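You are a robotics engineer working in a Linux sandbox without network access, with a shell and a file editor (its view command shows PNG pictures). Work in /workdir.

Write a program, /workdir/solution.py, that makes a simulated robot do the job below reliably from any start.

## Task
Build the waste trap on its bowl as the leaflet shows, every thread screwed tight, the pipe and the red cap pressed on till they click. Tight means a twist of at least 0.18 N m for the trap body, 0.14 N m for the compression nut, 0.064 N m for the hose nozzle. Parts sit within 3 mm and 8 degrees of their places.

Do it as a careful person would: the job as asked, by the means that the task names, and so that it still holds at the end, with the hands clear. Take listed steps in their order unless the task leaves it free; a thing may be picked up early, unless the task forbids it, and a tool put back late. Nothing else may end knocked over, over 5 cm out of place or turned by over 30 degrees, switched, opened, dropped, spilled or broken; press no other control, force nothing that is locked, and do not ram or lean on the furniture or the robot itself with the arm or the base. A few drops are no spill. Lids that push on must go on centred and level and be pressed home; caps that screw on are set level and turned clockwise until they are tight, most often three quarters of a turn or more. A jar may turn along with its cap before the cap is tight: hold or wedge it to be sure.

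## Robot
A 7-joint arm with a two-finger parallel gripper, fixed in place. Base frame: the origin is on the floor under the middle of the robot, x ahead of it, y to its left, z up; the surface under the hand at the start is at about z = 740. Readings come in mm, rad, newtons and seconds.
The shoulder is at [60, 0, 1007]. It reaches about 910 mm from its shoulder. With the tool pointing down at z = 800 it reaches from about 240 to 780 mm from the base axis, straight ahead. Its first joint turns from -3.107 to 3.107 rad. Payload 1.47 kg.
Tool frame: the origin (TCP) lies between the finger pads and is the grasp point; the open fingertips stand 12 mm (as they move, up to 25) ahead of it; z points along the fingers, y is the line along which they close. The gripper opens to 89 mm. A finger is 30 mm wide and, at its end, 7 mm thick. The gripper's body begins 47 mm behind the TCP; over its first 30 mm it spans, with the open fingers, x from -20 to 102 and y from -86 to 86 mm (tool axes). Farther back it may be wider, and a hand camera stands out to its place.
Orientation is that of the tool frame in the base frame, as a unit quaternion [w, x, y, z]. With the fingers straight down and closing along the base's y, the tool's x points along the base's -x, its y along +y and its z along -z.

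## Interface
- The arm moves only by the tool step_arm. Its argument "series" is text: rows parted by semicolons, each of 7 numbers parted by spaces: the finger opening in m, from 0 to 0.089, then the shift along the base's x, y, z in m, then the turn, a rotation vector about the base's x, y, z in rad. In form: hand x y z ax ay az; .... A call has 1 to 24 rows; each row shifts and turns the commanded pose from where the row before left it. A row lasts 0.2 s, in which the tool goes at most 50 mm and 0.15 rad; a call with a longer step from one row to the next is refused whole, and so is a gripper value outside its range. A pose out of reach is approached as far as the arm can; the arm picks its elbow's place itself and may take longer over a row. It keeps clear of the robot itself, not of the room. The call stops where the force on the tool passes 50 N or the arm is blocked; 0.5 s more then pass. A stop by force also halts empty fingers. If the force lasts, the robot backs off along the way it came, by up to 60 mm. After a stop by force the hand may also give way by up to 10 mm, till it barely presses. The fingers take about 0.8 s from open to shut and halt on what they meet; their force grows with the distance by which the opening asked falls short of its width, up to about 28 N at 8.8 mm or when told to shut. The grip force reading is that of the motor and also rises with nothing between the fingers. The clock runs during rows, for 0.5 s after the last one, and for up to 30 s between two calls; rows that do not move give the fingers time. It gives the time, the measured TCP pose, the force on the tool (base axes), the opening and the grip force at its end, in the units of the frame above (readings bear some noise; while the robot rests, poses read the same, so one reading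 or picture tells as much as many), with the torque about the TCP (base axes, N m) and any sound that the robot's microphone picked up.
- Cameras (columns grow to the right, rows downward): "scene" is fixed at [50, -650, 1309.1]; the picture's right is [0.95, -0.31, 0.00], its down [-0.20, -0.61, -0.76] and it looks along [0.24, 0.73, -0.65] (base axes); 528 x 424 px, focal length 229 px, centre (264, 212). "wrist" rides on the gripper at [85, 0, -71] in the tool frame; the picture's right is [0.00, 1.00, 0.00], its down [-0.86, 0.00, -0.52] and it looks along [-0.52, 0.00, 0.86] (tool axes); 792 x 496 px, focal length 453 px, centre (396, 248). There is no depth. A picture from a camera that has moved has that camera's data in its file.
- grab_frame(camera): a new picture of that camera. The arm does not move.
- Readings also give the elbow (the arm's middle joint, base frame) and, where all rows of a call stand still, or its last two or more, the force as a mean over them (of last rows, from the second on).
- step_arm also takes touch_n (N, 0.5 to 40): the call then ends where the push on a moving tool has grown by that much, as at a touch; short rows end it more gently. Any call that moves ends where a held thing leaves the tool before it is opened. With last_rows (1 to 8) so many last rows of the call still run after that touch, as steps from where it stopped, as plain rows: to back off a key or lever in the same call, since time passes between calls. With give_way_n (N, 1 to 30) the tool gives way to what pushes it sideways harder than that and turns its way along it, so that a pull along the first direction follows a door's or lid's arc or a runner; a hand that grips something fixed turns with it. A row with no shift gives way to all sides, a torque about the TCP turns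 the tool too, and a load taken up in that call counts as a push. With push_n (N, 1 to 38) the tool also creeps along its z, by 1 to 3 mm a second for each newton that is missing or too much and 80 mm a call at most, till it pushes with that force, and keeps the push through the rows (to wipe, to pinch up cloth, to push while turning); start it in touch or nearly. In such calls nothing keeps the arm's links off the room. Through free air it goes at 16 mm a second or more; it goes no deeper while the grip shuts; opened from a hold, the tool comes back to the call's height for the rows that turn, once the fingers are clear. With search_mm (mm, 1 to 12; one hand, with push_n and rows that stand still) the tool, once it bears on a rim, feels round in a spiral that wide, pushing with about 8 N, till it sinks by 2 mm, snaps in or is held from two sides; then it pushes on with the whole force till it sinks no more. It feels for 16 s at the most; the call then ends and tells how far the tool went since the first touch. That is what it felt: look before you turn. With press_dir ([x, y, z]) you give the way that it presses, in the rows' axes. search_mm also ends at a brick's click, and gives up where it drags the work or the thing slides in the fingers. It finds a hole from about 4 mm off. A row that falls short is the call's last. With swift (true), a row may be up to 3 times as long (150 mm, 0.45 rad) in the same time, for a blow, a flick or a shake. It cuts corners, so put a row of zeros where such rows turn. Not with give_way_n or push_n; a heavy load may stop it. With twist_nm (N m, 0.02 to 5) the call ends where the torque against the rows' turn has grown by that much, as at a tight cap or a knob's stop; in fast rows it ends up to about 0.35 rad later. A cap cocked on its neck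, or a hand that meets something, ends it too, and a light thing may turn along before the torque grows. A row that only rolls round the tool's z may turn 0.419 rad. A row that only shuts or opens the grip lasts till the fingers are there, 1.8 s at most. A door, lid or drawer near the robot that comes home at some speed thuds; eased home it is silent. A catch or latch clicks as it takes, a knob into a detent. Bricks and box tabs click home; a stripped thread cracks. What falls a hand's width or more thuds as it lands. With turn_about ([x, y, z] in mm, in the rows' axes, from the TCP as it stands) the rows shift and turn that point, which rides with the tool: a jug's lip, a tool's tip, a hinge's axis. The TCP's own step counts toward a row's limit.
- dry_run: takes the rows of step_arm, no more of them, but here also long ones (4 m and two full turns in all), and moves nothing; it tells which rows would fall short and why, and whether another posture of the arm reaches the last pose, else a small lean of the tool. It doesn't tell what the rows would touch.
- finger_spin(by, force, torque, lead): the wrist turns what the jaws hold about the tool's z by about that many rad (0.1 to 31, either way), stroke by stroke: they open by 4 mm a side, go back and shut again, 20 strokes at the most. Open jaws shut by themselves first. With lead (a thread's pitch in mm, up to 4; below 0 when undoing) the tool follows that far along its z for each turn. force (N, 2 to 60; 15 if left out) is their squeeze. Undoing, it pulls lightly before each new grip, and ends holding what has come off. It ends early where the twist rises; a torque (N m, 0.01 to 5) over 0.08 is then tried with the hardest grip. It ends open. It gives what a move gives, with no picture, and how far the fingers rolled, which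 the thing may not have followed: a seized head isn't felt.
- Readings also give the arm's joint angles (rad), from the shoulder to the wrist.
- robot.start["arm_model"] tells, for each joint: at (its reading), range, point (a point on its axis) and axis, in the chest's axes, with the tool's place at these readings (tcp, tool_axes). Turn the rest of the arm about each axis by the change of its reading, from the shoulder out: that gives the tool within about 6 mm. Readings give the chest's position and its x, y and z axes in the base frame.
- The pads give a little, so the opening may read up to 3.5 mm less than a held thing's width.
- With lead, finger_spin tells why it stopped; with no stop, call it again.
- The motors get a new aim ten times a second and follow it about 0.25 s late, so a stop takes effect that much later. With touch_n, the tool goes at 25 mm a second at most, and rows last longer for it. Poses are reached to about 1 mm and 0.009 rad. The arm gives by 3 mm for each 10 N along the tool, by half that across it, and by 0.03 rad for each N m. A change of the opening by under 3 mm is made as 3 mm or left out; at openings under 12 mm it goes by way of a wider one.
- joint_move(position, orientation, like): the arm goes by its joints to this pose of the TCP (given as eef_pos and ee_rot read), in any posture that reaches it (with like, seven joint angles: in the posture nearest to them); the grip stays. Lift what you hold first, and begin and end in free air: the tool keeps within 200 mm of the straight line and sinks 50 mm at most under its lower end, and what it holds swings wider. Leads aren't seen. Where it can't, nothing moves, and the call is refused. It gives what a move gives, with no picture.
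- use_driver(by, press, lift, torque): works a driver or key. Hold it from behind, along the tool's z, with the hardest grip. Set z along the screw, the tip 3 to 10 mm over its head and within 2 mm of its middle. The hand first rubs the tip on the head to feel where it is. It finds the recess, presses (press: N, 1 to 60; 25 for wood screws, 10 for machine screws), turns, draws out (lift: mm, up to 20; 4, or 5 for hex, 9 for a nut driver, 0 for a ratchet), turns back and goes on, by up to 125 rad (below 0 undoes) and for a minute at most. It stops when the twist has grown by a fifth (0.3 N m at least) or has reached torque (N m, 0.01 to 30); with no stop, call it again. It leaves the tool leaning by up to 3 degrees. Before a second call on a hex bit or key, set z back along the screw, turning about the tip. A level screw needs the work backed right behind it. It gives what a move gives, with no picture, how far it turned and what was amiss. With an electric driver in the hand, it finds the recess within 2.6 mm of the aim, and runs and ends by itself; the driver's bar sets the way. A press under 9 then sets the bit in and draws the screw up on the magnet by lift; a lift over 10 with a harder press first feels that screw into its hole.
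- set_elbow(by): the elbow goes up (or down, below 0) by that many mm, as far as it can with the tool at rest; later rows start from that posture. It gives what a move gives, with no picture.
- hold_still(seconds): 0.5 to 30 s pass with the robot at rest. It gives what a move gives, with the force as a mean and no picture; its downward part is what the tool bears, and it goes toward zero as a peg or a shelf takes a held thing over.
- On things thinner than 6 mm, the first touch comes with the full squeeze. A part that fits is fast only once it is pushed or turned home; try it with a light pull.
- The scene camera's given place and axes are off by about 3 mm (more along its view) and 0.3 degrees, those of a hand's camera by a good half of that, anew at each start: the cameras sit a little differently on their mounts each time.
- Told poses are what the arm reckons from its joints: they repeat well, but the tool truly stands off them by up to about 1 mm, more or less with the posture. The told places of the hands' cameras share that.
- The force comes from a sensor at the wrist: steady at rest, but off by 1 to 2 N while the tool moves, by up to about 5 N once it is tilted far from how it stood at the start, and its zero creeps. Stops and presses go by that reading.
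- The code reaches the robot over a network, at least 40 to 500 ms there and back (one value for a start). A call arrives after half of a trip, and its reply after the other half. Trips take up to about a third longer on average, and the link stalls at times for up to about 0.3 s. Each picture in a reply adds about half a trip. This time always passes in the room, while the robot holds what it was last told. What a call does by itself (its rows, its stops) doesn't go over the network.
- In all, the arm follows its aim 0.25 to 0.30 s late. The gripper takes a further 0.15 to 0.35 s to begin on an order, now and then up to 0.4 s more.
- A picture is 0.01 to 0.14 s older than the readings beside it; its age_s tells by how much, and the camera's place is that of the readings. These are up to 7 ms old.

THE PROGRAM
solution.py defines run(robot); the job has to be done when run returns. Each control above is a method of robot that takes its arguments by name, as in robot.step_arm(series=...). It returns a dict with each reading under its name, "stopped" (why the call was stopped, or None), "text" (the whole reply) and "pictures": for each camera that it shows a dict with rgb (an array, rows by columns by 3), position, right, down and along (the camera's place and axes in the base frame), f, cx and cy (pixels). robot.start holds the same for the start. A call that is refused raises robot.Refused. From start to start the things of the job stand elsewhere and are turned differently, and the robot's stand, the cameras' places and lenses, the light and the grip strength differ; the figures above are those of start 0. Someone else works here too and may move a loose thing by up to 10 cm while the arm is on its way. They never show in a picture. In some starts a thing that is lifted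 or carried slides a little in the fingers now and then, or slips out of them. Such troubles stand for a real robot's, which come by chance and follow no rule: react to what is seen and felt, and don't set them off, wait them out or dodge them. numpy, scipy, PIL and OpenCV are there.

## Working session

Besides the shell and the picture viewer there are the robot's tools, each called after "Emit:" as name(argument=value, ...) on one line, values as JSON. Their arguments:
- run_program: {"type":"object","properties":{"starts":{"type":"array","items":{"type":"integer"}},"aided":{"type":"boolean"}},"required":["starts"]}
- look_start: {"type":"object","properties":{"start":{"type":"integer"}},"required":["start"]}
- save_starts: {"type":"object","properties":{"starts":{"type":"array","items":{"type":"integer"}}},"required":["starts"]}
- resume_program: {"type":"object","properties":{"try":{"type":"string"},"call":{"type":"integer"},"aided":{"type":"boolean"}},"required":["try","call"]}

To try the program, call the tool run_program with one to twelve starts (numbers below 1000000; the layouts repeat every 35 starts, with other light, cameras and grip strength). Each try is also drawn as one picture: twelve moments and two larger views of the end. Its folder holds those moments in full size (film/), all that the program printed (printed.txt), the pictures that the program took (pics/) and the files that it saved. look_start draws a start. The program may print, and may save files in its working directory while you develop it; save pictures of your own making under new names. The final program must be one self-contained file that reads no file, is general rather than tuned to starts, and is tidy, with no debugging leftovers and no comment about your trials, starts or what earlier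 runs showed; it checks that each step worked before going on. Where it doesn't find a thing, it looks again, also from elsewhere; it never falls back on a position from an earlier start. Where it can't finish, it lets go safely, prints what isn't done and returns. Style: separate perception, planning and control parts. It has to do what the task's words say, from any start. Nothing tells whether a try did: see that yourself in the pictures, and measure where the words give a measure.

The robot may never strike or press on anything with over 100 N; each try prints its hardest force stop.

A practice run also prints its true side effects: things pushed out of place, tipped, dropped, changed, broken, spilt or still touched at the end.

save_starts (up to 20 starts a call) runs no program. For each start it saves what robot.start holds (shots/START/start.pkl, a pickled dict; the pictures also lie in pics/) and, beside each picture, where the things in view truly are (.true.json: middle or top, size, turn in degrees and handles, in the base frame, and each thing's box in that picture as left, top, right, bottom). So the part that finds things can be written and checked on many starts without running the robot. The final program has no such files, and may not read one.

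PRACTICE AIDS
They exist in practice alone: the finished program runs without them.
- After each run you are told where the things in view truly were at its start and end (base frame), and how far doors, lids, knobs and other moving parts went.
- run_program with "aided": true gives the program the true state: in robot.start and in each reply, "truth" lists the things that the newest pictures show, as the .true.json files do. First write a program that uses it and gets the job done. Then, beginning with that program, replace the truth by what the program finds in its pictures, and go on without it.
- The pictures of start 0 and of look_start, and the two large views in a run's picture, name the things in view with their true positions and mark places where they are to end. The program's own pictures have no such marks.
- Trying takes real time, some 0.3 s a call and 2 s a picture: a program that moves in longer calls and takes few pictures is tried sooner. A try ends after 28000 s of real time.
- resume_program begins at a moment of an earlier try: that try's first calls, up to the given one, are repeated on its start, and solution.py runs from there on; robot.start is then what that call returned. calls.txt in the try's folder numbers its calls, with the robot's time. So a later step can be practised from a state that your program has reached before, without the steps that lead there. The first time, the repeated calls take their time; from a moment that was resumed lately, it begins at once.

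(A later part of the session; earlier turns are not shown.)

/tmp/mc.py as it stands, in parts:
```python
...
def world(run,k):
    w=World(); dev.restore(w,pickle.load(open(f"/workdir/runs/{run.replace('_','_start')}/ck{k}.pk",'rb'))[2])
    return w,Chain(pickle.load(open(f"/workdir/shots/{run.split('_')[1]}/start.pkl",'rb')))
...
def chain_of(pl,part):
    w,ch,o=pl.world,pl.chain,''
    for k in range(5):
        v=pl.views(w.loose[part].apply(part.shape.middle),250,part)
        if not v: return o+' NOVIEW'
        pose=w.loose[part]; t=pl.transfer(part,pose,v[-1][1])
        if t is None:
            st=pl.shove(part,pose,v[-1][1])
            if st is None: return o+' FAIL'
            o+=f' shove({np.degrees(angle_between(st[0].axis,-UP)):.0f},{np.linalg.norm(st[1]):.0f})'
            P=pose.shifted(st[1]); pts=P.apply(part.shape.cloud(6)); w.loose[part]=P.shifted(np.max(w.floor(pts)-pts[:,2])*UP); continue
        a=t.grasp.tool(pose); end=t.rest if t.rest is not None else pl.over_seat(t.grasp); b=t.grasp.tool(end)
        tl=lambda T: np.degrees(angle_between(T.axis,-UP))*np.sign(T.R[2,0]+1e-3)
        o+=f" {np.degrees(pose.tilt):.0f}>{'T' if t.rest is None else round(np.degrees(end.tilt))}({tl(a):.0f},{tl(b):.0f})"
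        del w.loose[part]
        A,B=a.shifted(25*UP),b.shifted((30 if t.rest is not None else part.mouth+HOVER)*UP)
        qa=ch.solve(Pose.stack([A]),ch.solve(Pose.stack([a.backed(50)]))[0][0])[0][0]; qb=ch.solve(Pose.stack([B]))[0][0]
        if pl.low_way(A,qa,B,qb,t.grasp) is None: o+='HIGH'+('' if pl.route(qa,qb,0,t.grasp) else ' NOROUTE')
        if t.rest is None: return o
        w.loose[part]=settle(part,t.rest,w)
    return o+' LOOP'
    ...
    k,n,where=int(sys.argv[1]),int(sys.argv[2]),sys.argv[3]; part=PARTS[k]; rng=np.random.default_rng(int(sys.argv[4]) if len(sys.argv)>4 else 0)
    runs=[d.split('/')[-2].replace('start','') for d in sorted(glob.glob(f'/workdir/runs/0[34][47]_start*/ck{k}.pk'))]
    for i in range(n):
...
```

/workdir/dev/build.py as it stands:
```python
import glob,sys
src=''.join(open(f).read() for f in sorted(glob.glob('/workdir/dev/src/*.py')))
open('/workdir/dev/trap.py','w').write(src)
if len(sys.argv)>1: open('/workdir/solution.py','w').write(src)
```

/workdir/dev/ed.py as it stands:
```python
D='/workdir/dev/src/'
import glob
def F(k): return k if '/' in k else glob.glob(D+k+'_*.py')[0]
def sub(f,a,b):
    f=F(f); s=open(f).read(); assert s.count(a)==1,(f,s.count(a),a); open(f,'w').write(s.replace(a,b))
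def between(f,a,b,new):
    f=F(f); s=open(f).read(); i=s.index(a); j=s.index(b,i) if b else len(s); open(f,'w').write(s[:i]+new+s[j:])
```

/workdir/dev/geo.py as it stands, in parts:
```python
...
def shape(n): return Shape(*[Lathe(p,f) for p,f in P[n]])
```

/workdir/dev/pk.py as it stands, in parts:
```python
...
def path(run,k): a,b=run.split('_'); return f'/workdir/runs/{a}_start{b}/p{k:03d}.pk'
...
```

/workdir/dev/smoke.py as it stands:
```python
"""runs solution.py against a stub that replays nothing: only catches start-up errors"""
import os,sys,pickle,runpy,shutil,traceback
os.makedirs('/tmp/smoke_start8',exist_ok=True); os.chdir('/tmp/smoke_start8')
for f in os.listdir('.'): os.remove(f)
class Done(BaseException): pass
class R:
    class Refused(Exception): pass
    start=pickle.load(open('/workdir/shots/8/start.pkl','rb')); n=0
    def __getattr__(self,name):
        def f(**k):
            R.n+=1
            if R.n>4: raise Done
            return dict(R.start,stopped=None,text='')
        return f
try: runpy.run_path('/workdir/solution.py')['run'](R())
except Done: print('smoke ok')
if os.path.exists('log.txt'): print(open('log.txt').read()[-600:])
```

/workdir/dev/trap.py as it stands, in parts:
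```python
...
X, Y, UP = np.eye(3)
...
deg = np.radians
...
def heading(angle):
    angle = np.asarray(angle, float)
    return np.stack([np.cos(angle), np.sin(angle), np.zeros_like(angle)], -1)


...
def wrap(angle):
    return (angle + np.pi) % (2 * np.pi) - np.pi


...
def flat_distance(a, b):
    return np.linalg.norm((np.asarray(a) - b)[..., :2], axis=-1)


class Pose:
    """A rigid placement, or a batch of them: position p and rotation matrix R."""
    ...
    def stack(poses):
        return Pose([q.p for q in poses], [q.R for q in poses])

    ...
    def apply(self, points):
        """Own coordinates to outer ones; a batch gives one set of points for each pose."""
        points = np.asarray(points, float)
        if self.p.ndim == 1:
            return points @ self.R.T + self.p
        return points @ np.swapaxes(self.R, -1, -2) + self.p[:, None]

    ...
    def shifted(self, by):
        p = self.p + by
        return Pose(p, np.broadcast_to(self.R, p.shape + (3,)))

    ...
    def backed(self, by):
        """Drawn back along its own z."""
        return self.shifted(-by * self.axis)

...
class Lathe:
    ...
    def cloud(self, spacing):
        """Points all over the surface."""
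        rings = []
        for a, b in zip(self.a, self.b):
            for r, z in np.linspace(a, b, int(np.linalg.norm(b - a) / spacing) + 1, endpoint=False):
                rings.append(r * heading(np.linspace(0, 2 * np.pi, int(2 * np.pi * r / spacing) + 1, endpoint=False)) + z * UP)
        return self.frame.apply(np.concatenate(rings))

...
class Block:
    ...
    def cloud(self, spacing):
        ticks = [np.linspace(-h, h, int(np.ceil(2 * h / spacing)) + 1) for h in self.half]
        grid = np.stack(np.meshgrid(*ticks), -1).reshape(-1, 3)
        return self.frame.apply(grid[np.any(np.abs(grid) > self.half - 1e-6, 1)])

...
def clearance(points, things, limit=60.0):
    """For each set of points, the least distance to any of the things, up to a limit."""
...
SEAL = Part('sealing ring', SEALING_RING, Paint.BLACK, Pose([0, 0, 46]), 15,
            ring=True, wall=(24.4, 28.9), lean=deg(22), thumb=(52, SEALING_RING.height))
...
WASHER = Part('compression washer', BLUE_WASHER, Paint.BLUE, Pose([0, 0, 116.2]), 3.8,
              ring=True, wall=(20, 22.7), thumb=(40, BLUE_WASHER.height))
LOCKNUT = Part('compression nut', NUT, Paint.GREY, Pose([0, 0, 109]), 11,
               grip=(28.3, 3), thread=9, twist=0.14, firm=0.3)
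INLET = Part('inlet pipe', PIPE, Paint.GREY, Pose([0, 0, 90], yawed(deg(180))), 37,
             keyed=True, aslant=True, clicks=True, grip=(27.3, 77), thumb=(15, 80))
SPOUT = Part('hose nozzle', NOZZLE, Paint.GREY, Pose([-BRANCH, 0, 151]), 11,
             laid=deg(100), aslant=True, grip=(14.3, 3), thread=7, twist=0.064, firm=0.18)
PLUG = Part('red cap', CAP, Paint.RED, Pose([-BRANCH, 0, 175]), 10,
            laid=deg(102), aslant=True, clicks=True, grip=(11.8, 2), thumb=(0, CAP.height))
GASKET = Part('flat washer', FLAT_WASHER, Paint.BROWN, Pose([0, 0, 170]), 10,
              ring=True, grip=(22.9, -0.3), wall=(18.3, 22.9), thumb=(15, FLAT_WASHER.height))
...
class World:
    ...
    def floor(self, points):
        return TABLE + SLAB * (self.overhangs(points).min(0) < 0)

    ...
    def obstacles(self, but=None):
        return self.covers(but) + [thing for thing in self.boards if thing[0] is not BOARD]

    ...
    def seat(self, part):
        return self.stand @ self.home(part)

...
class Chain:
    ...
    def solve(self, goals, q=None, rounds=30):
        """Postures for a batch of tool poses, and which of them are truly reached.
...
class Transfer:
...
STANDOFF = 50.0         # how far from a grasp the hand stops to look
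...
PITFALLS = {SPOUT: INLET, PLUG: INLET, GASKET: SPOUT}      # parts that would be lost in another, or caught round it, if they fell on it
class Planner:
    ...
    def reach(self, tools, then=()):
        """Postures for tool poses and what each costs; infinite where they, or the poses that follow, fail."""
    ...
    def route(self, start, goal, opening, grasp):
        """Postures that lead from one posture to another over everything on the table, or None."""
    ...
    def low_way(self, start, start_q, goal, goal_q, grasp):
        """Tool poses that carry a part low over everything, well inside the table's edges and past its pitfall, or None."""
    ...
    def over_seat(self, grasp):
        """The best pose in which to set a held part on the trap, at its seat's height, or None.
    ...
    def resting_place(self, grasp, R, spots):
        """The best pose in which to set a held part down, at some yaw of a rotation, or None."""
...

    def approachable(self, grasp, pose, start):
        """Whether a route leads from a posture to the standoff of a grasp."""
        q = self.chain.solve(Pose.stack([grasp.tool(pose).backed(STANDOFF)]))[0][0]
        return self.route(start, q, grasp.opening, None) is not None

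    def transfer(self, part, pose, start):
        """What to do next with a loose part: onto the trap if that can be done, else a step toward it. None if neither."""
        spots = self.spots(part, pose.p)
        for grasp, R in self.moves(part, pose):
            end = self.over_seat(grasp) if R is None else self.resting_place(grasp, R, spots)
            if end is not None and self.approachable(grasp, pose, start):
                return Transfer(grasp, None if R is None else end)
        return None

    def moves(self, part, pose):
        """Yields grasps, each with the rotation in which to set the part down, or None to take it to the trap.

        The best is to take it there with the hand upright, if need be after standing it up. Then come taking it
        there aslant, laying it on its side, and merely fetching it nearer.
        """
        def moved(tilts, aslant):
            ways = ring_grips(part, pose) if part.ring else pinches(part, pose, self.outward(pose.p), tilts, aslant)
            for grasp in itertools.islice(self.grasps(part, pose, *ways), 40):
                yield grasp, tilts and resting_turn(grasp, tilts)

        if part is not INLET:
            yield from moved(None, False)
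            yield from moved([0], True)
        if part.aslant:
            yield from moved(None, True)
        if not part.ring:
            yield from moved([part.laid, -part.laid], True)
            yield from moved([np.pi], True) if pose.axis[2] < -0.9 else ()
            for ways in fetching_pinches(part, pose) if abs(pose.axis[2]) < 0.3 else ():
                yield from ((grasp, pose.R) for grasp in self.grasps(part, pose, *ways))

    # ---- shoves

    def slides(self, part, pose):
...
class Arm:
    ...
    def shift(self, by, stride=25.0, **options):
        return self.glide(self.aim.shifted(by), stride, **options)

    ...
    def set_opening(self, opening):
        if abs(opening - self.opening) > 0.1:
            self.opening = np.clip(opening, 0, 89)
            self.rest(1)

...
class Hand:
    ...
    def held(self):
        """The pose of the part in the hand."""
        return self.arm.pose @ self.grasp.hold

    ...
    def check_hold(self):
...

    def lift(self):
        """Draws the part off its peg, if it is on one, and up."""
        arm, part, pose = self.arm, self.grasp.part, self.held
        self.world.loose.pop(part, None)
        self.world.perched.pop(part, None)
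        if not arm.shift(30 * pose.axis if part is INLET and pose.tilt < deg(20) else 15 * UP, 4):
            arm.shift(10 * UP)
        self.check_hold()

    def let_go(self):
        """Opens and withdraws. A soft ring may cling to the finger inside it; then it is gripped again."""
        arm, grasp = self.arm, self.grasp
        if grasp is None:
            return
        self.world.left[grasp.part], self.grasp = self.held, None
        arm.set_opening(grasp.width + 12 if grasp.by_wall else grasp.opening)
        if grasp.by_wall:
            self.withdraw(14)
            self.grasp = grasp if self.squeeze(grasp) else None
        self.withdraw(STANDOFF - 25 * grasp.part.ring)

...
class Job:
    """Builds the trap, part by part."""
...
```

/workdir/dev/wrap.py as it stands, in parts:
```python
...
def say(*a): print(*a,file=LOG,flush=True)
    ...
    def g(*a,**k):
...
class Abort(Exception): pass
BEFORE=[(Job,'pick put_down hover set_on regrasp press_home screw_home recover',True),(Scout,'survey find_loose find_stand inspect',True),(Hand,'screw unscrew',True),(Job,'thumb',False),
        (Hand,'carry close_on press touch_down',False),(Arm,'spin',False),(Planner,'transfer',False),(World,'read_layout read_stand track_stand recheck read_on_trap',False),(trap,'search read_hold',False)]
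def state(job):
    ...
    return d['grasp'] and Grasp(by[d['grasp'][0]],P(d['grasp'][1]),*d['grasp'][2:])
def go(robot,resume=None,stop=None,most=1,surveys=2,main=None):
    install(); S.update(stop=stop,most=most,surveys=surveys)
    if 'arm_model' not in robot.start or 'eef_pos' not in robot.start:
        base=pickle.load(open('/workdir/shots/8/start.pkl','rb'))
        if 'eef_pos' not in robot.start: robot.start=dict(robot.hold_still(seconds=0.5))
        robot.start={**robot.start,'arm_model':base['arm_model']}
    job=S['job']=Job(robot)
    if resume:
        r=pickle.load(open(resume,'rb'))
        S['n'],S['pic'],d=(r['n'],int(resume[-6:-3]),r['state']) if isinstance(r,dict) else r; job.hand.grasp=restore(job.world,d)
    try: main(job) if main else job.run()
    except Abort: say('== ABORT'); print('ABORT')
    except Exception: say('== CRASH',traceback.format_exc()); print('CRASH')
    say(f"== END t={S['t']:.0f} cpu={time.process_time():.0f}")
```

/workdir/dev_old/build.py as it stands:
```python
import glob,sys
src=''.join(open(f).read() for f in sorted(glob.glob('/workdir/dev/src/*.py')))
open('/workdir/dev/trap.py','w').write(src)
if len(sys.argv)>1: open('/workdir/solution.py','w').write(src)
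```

```bash
cd /workdir && python3 - <<'E'
import sys; sys.path.insert(0,'dev')
from ed import *
between('40','    def approachable(self','    def moves(self','''    def approachable(self, grasp, pose, start):
        """Whether a route leads from a posture to the standoff of a grasp."""
        q = self.chain.solve(Pose.stack([grasp.tool(pose).backed(STANDOFF)]))[0][0]
        return self.route(start, q, grasp.opening, None) is not None

    def way_up(self, grasp, pose):
        """The shift by which to take a part up: along its peg, aslant out from under the trap, or else straight up."""
        part, tool, tower = grasp.part, grasp.tool(pose), self.world.tower()
        if part is INLET and pose.tilt < deg(20):
            return 30 * pose.axis + 10 * UP
        shifts = np.vstack([25 * UP, 30 * UP + 50 * heading(deg(np.arange(0, 360, 30)))])
        bulk, points = tool.apply(self.bulk(grasp.width, grasp)), pose.apply(part.shape.cloud(8))
        if np.min(points[:, 2] - self.world.floor(points)) > 4 or clearance(bulk + shifts[0], tower) > 12:
            return shifts[0]
        rooms = [clearance(bulk + share * shifts[:, None], self.world.obstacles(part), 20.0) for share in (0.15, 0.3, 0.6, 1)]
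        merit = 4 * np.minimum(np.min(rooms, 0), 3) + rooms[-1] - self.reach(tool.shifted(shifts))[1]
        return shifts[merit.argmax()]

    def goes_low(self, grasp, pose, rest):
        """Whether a part can be carried to a resting place without being raised high."""
        ends = Pose.stack([grasp.tool(pose).shifted(self.way_up(grasp, pose)), grasp.tool(rest).shifted(30 * UP)])
        q = self.chain.solve(ends)[0]
        return self.low_way(ends[0], q[0], ends[1], q[1], grasp) is not None

    def transfer(self, part, pose, start):
        """What to do next with a loose part: onto the trap if that can be done, else a step toward it. None if neither."""
        spots, high = self.spots(part, pose.p), []
        for grasp, R in self.moves(part, pose):
            end = self.over_seat(grasp) if R is None else self.resting_place(grasp, R, spots)
            if end is not None and self.approachable(grasp, pose, start):
                if R is None or self.goes_low(grasp, pose, end):
                    return Transfer(grasp, None if R is None else end)
                high.append(Transfer(grasp, end))
                if len(high) == 12:
                    break
        return high[0] if high else None

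''')
between('50','    def lift(self):','    def let_go(self):','''    def lift(self):
        """Draws the part off its peg, if it is on one, and up."""
        part, way = self.grasp.part, self.planner.way_up(self.grasp, self.held)
        self.world.loose.pop(part, None)
        self.world.perched.pop(part, None)
        self.arm.shift(way, 4)
        self.check_hold()

''')
sub('40','return 30 * pose.axis + 10 * UP','return 36 * pose.axis')
sub('/tmp/mc.py',"a.shifted(25*UP),b","a.shifted(pl.way_up(t.grasp,pose)),b")
sub('/tmp/mc.py',"pl.route(qa,qb,0,t.grasp)","pl.route(qa,qb,t.grasp.width,t.grasp)")
sub('/tmp/mc.py',"0[34][47]_start*/ck{k}.pk","0[34][47]_start*/ck{max(k,1)}.pk")
E
python3 dev/build.py; (timeout 560 python3 /tmp/mc.py 6 30 near > /tmp/m6.txt 2>&1 &) ; timeout 200 python3 /tmp/mc.py 0 20 near 2>&1 | grep -v "r[0-9]*  0>T(0,0) .s$"; echo; timeout 300 python3 /tmp/mc.py 5 20 near 2>&1 | grep -E "HIGH|FAIL|shove|Err|LOOP|[0-9][0-9]s"; echo; grep -E "HIGH|FAIL|shove|Err|LOOP|[0-9][0-9]s" /tmp/m6.txt; wc -l /tmp/m6.txt
```

```text
044_22 [-47.  48.] r502  FAIL 25s
044_18 [-47.  -4.] r385  180>100(-50,30)HIGH 104>T(34,-70) 8s

20 /tmp/m6.txtgrep: /tmp/m6.txt: binary file matches
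```

```bash
cd /workdir && python3 - <<'E'
import sys; sys.path.insert(0,'dev')
from ed import *
sub('40','return 36 * pose.axis','return 40 * pose.axis')
sub('dev/wrap.py','def go(robot,','''def inject(parts,far=(15,60)):
    """practice: lets parts fall beside the trap"""
    hover=Job.hover; rng=np.random.default_rng(sum(map(ord,os.getcwd()))); todo=list(parts)
    def h(self):
        r=hover(self); g=self.hand.grasp
        if g.part in todo:
            todo.remove(g.part); say('== INJECT')
            for _ in range(50):
                v=rng.uniform(*far)*heading(rng.uniform(0,6.3))
                if g.part not in PITFALLS or flat_distance(self.hand.held.p+v,self.world.seat(PITFALLS[g.part]).p)>45: break
            self.arm.shift(v+8*UP); self.arm.set_opening(g.width+14); self.arm.set_opening(max(g.width-6,0)); self.hand.check_hold()
            return hover(self)
        return r
    Job.hover=h
def go(robot,''')
sub('dev/wrap.py',"(Job,'pick put_down","(Job,'shove pick put_down")
sub('dev/wrap.py',"(Planner,'transfer',False)","(Planner,'transfer shove',False)")
E
python3 dev/build.py; cat > solution.py <<'E'
import sys; sys.path.insert(0,'/workdir/dev')
import wrap as dev
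from trap import *
def run(robot):
    dev.inject([SEAL,WASHER,GASKET,PLUG,SPOUT,LOCKNUT]); dev.go(robot,most=16,surveys=5)
E
python3 dev/smoke.py | head -1; pkill -f mc.py; grep -a -E "HIGH|FAIL|shove|Err|LOOP|[0-9][0-9]s" /tmp/m6.txt; cat dev/sum.py
```

```text
smoke ok
044_22 [-47.  48.] r502  FAIL 18s
037_8 [-43. -18.] r420  FAIL 16s
037_13 [  4. -41.] r495  FAIL 16s
044_28 [-46. -20.] r624  180>180(70,70)HIGH 180>102(58,-20) 90>0(50,-40) 0>T(0,0) 8s
037_13 [-88. -41.] r407  180>102(48,-30)HIGH NOROUTE 90>0(50,-40) 0>T(0,0) 4s
"""per-start summary of a run: setbacks, contacts, measurements"""
import sys,glob,re
for d in sorted(glob.glob(f'/workdir/runs/{sys.argv[1]}_start*'),key=lambda d:int(d.split('start')[1])):
    L=open(d+'/log.txt').read().split('\n'); o=[]; part=''; n=0; last=''
    for l in L:
        m=re.match(r'#(\d+)',l)
        if m:
            n=m.group(1)
            if 'leant' in l or 'stops so far' in l and 'force' in l.split('stopped')[-1] and 'changed by' not in l: o.append(f'!{n}')
        if '========' in l: part=l.split('========')[1].split(' call')[0].split(); o.append('|'+(part[0][:4] if part[-1]=='washer' else part[-1][:4]))
        elif 'SETBACK' in l:
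            t=l.split('SETBACK ')[1]
            if (t,n)!=last: o.append(f'[{n}:{t[:22]}]')
            last=(t,n)
        elif 'touch_down() ->' in l and len(sys.argv)>2: v=l.split('-> ')[1].strip(); o.append('t'+(v if v=='None' else f'{float(v):.0f}'))
        elif ' spin(' in l: o.append('+' if 'True' in l else '-')
        elif 'press() ->' in l and float(l.split('-> ')[1])>9: o.append(f"P{float(l.split('-> ')[1]):.0f}")
        elif 'HEARD' in l: o.append('*'+l.split('heard: ')[1][:5].strip("',"))
        elif ' put_down(' in l: o.append('put')
        elif ' regrasp(' in l: o.append('rg')
        elif ' find_stand(' in l: o.append('STAND')
        elif ' survey(' in l: o.append('sv')
        elif 'hover()' in l: o.append('h')
        elif 'carry() -> False' in l: o.append('HIGH')
        elif 'CRASH' in l or 'ABORT' in l or '== END' in l: o.append(l[3:22])
    print(d.split('start')[1],' '.join(o).replace('+ +','++').replace('- -','--').replace('+ +','++').replace('- +','-+'))
```

Emit:
run_program(starts=[1,4,7,10,26,30], aided=true)

```text
start 1: the program ran to its end; ended at 467 s after 277 calls; force stops 0; side effects: none; picture: runs/053_start1/film.png
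truly, at the start (base frame, mm): trap bowl stand middle [403.0, 407.0, 770.0], turned -148.0 degrees; sealing ring middle [222.0, 529.0, 768.0], turned -51.0 degrees; compression washer middle [160.0, 607.0, 769.0], turned -51.0 degrees; flat washer middle [633.0, 172.0, 768.0], turned -35.0 degrees; trap body middle [277.0, 647.0, 787.0], turned -78.0 degrees; compression nut middle [232.0, 737.0, 761.0], turned -51.0 degrees; inlet pipe middle [732.0, 217.0, 764.0], turned 83.0 degrees; hose nozzle middle [599.0, 234.0, 769.0], turned 163.0 degrees; blanking cap middle [618.0, 332.0, 758.0], turned -55.0 degrees; trap parts board middle [246.0, 612.0, 754.0], turned -51.0 degrees
truly, at the end (base frame, mm): trap bowl stand middle [403.0, 407.0, 770.0], turned -148.0 degrees; sealing ring middle [443.0, 405.0, 777.0], turned -101.0 degrees; compression washer middle [159.0, 607.0, 769.0], turned -51.0 degrees; flat washer middle [633.0, 172.0, 768.0], turned -35.0 degrees; trap body middle [277.0, 647.0, 787.0], turned -78.0 degrees; compression nut middle [232.0, 737.0, 761.0], turned -51.0 degrees; inlet pipe middle [732.0, 217.0, 764.0], turned 83.0 degrees; hose nozzle middle [599.0, 234.0, 769.0], turned 163.0 degrees; blanking cap middle [618.0, 332.0, 758.0], turned -55.0 degrees; inlet parts board middle [624.0, 264.0, 759.0], turned -35.0 degrees; trap leaflet middle [636.0, 652.0, 873.0], turned -46.0 degrees
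sealing ring: it has left the fingers
sealing ring: it is not to be seen
sealing ring: it is not to be seen
ABORT

start 4: the program ran to its end; ended at 457 s after 255 calls; force stops 0; side effects: none; picture: runs/053_start4/film.png
truly, at the start (base frame, mm): trap bowl stand middle [270.0, 395.0, 770.0], turned -122.0 degrees; sealing ring middle [94.0, 559.0, 768.0], turned -40.0 degrees; compression washer middle [18.0, 624.0, 769.0], turned -40.0 degrees; flat washer middle [492.0, 164.0, 768.0], turned -44.0 degrees; trap body middle [230.0, 702.0, 787.0], turned -116.0 degrees; compression nut middle [22.0, 746.0, 758.0], turned -62.0 degrees; inlet pipe middle [536.0, 340.0, 771.0], turned 164.0 degrees; hose nozzle middle [570.0, 218.0, 769.0], turned -82.0 degrees; blanking cap middle [338.0, 243.0, 758.0], turned 104.0 degrees; trap leaflet middle [519.0, 650.0, 873.0], turned -45.0 degrees; trap parts board middle [101.0, 645.0, 754.0], turned -40.0 degrees; inlet parts board middle [497.0, 256.0, 759.0], turned -44.0 degrees
truly, at the end (base frame, mm): trap bowl stand middle [270.0, 395.0, 770.0], turned -122.0 degrees; sealing ring middle [285.0, 354.0, 775.0], turned -59.0 degrees; compression washer middle [18.0, 623.0, 769.0], turned -40.0 degrees; flat washer middle [492.0, 164.0, 768.0], turned -44.0 degrees; trap body middle [231.0, 702.0, 787.0], turned -115.0 degrees; compression nut middle [22.0, 746.0, 758.0], turned -62.0 degrees; inlet pipe middle [536.0, 340.0, 771.0], turned 164.0 degrees; hose nozzle middle [570.0, 218.0, 769.0], turned -82.0 degrees; blanking cap middle [338.0, 243.0, 758.0], turned 104.0 degrees; trap parts board middle [102.0, 645.0, 754.0], turned -40.0 degrees
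sealing ring: it has left the fingers
sealing ring: it is not to be seen
sealing ring: it is not to be seen
ABORT

start 7: the program ran to its end; ended at 1428 s after 697 calls; force stops 0; side effects: none; picture: runs/053_start7/film.png
truly, at the start (base frame, mm): trap bowl stand middle [361.0, 350.0, 770.0], turned -149.0 degrees; sealing ring middle [114.0, 448.0, 768.0], turned -44.0 degrees; compression washer middle [43.0, 518.0, 769.0], turned -44.0 degrees; flat washer middle [512.0, 58.0, 768.0], turned -56.0 degrees; trap body middle [279.0, 551.0, 787.0], turned -109.0 degrees; compression nut middle [117.0, 634.0, 761.0], turned 135.0 degrees; inlet pipe middle [549.0, 154.0, 771.0], turned 126.0 degrees; hose nozzle middle [492.0, 128.0, 769.0], turned 147.0 degrees; blanking cap middle [402.0, 115.0, 758.0], turned -62.0 degrees; trap parts board middle [127.0, 533.0, 754.0], turned -44.0 degrees
truly, at the end (base frame, mm): trap bowl stand middle [361.0, 349.0, 770.0], turned -150.0 degrees; flat washer middle [512.0, 58.0, 768.0], turned -56.0 degrees; trap body middle [367.0, 338.0, 825.0], turned -151.0 degrees; compression nut middle [361.0, 349.0, 857.0], turned -170.0 degrees; inlet pipe middle [382.0, 362.0, 875.0], turned -149.0 degrees; hose nozzle middle [220.0, 557.0, 769.0], turned -6.0 degrees; blanking cap middle [402.0, 115.0, 758.0], turned -62.0 degrees; trap parts board middle [127.0, 533.0, 754.0], turned -44.0 degrees
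sealing ring: it has left the fingers
compression nut: it has left the fingers
compression nut: it does not come to lie as it should
inlet pipe: a move was refused (it found no way there; nothing moved)
hose nozzle: it has left the fingers
hose nozzle: a move was refused (it found no way there; nothing moved)
hose nozzle: a move was refused (it found no way there; nothing moved)
hose nozzle: a move was refused (it found no way there; nothing moved)
hose nozzle: a move was refused (it found no way there; nothing moved)
hose nozzle: a move was refused (it found no way there; nothing moved)
hose nozzle: a move was refused (it found no way there; nothing moved)
hose nozzle: a move was refused (it found no way there; nothing moved)
hose nozzle: a move was refused (it found no way there; nothing moved)
hose nozzle: a move was refused (it found no way there; nothing moved)
Not done: hose nozzle, red cap, flat washer.

start 10: the program ran to its end; ended at 1731 s after 941 calls; force stops 0; side effects: st washer is still touched; picture: runs/053_start10/film.png
truly, at the start (base frame, mm): trap bowl stand middle [482.0, 99.0, 770.0], turned -67.0 degrees; sealing ring middle [394.0, 360.0, 768.0], turned -99.0 degrees; compression washer middle [410.0, 459.0, 769.0], turned -99.0 degrees; flat washer middle [405.0, -283.0, 768.0], turned -89.0 degrees; trap body middle [607.0, 369.0, 787.0], turned -177.0 degrees; compression nut middle [618.0, 475.0, 758.0], turned 103.0 degrees; inlet pipe middle [494.0, -306.0, 771.0], turned -72.0 degrees; hose nozzle middle [555.0, -216.0, 769.0], turned 179.0 degrees; blanking cap middle [584.0, -112.0, 758.0], turned 71.0 degrees; inlet parts board middle [473.0, -221.0, 759.0], turned -89.0 degrees; trap leaflet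 middle [767.0, 4.0, 873.0], turned -87.0 degrees
truly, at the end (base frame, mm): trap bowl stand middle [482.0, 99.0, 770.0], turned -74.0 degrees; sealing ring middle [481.0, 100.0, 788.0], turned -46.0 degrees; flat washer middle [423.0, 51.0, 778.0], turned -73.0 degrees; trap body middle [494.0, 102.0, 825.0], turned -79.0 degrees; compression nut middle [482.0, 99.0, 858.0], turned -6.0 degrees; inlet pipe middle [475.0, 123.0, 875.0], turned -75.0 degrees; hose nozzle middle [464.0, 163.0, 908.0], turned -13.0 degrees; blanking cap middle [464.0, 163.0, 921.0], turned -17.0 degrees; inlet parts board middle [473.0, -221.0, 759.0], turned -89.0 degrees; trap parts board middle [472.0, 398.0, 754.0], turned -99.0 degrees; trap leaflet middle [768.0, 4.0, 873.0], turned -87.0 degrees
sealing ring: it has left the fingers
sealing ring: there is no way to grip it
sealing ring: it has left the fingers
compression nut: it has left the fingers
hose nozzle: it has left the fingers
red cap: it has left the fingers
red cap: the fingers missed it
flat washer: it has left the fingers
flat washer: there is no clear way
there is no clear way
flat washer: there is no clear way
there is no clear way
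flat washer: there is no clear way
there is no clear way
flat washer: there is no clear way
there is no clear way
flat washer: there is no clear way
there is no clear way
flat washer: there is no clear way
there is no clear way
flat washer: there is no clear way
there is no clear way
flat washer: there is no clear way
there is no clear way
flat washer: there is no clear way
ABORT

start 26: the program ran to its end; ended at 2957 s after 1238 calls; force stops 0; side effects: st washer is still touched; picture: runs/053_start26/film.png
truly, at the start (base frame, mm): trap bowl stand middle [285.0, 472.0, 770.0], turned -67.0 degrees; sealing ring middle [131.0, 596.0, 768.0], turned -35.0 degrees; compression washer middle [48.0, 652.0, 769.0], turned -35.0 degrees; flat washer middle [529.0, 217.0, 768.0], turned -42.0 degrees; trap body middle [204.0, 666.0, 787.0], turned -127.0 degrees; compression nut middle [236.0, 787.0, 759.0], turned -27.0 degrees; inlet pipe middle [433.0, 265.0, 771.0], turned 89.0 degrees; hose nozzle middle [639.0, 233.0, 757.0], turned -6.0 degrees; blanking cap middle [360.0, 256.0, 746.0], turned 175.0 degrees; trap parts board middle [129.0, 682.0, 754.0], turned -35.0 degrees
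truly, at the end (base frame, mm): trap bowl stand middle [285.0, 471.0, 770.0], turned -68.0 degrees; sealing ring middle [285.0, 470.0, 788.0], turned 23.0 degrees; flat washer middle [492.0, 316.0, 1019.0], turned -51.0 degrees; trap body middle [297.0, 476.0, 825.0], turned -70.0 degrees; compression nut middle [285.0, 471.0, 857.0], turned -179.0 degrees; inlet pipe middle [276.0, 494.0, 875.0], turned -68.0 degrees; hose nozzle middle [260.0, 533.0, 908.0], turned -157.0 degrees; blanking cap middle [260.0, 533.0, 921.0], turned -62.0 degrees; inlet parts board middle [532.0, 309.0, 759.0], turned -42.0 degrees; trap leaflet middle [537.0, 701.0, 873.0], turned -44.0 degrees
sealing ring: it has left the fingers
sealing ring: it has left the fingers
compression washer: it has left the fingers
compression nut: it has left the fingers
hose nozzle: it has left the fingers
red cap: it has left the fingers
flat washer: it has left the fingers
flat washer: it does not go on
flat washer: it does not go on
flat washer: it does not go on
flat washer: it does not go on
flat washer: it does not go on
flat washer: it does not go on
flat washer: it does not go on
flat washer: it does not go on
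flat washer: it does not go on
Not done: flat washer.

start 30: the program ran to its end; ended at 1917 s after 999 calls; force stops 0; side effects: none; picture: runs/053_start30/film.png
truly, at the start (base frame, mm): trap bowl stand middle [328.0, 487.0, 770.0], turned 63.0 degrees; sealing ring middle [111.0, 611.0, 768.0], turned -56.0 degrees; compression washer middle [56.0, 694.0, 769.0], turned -56.0 degrees; flat washer middle [547.0, 169.0, 768.0], turned -41.0 degrees; trap body middle [227.0, 652.0, 787.0], turned 27.0 degrees; compression nut middle [262.0, 780.0, 758.0], turned 43.0 degrees; inlet pipe middle [577.0, 315.0, 771.0], turned 91.0 degrees; hose nozzle middle [636.0, 165.0, 757.0], turned 132.0 degrees; blanking cap middle [485.0, 147.0, 758.0], turned 152.0 degrees; inlet parts board middle [548.0, 261.0, 759.0], turned -41.0 degrees
truly, at the end (base frame, mm): trap bowl stand middle [328.0, 486.0, 770.0], turned 56.0 degrees; flat washer middle [328.0, 485.0, 912.0], turned -10.0 degrees; trap body middle [318.0, 493.0, 825.0], turned 55.0 degrees; compression nut middle [328.0, 486.0, 857.0], turned 63.0 degrees; inlet pipe middle [315.0, 465.0, 875.0], turned 57.0 degrees; hose nozzle middle [292.0, 431.0, 908.0], turned -7.0 degrees; blanking cap middle [292.0, 431.0, 921.0], turned -55.0 degrees; trap leaflet middle [626.0, 616.0, 873.0], turned -44.0 degrees; inlet parts board middle [548.0, 261.0, 759.0], turned -41.0 degrees; trap parts board middle [142.0, 691.0, 754.0], turned -56.0 degrees
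sealing ring: it has left the fingers
compression washer: it has left the fingers
compression nut: it has left the fingers
hose nozzle: it has left the fingers
red cap: it has left the fingers
flat washer: it has left the fingers
flat washer: it does not come to lie as it should
flat washer: it has left the fingers
The trap is built.
```

```bash
cd /workdir; ls; ls runs | tail -12; wc -l dev/src/*; cat dev/v.sh; cat dev/sol_dev.py; cat solution.py
```

```text
data
dev
dev_old
out
pics
runs
shots
solution.py
start0
047_start22
048_start22
049_start22
050_start22
051_start22
052_start22
053_start1
053_start10
053_start26
053_start30
053_start4
053_start7
   135 dev/src/00_head.py
   223 dev/src/10_shapes.py
    79 dev/src/15_kit.py
   211 dev/src/20_vision.py
   105 dev/src/24_layout.py
   283 dev/src/26_parts.py
   188 dev/src/28_world.py
    91 dev/src/30_chain.py
   556 dev/src/40_plan.py
   347 dev/src/50_control.py
   400 dev/src/60_job.py
  2618 total
#!/bin/bash
# v.sh run_start from-pattern to-pattern [all]
f=/workdir/runs/${1%_*}_start${1#*_}/log.txt
awk -v a="$2" -v b="$3" '!on&&$0~a{on=1;print;next} on{print; if($0~b) exit}' $f | { [ -n "$4" ] && cat || grep '^=='; } | sed -E "s/; the commanded pose (is now the measured one|now lies on.*)//; s/the force on the tool changed by as much as was ask[a-z]*/touch/; s/^== +/= /; s/ +/ /g; s/\[ /[/g; s/compression //g; s/T=\[[^]]*\] //; s/\{'touch_n': ([0-9.]*)\}/tn\1/; s/stopped in row/row/" | cut -c1-${W:-200}
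import sys; sys.path.insert(0,'/workdir/dev')
import wrap
def run(robot): wrap.go(robot,most=6,surveys=4)
import sys; sys.path.insert(0,'/workdir/dev')
import wrap as dev
from trap import *
def run(robot):
    dev.inject([SEAL,WASHER,GASKET,PLUG,SPOUT,LOCKNUT]); dev.go(robot,most=16,surveys=5)
```

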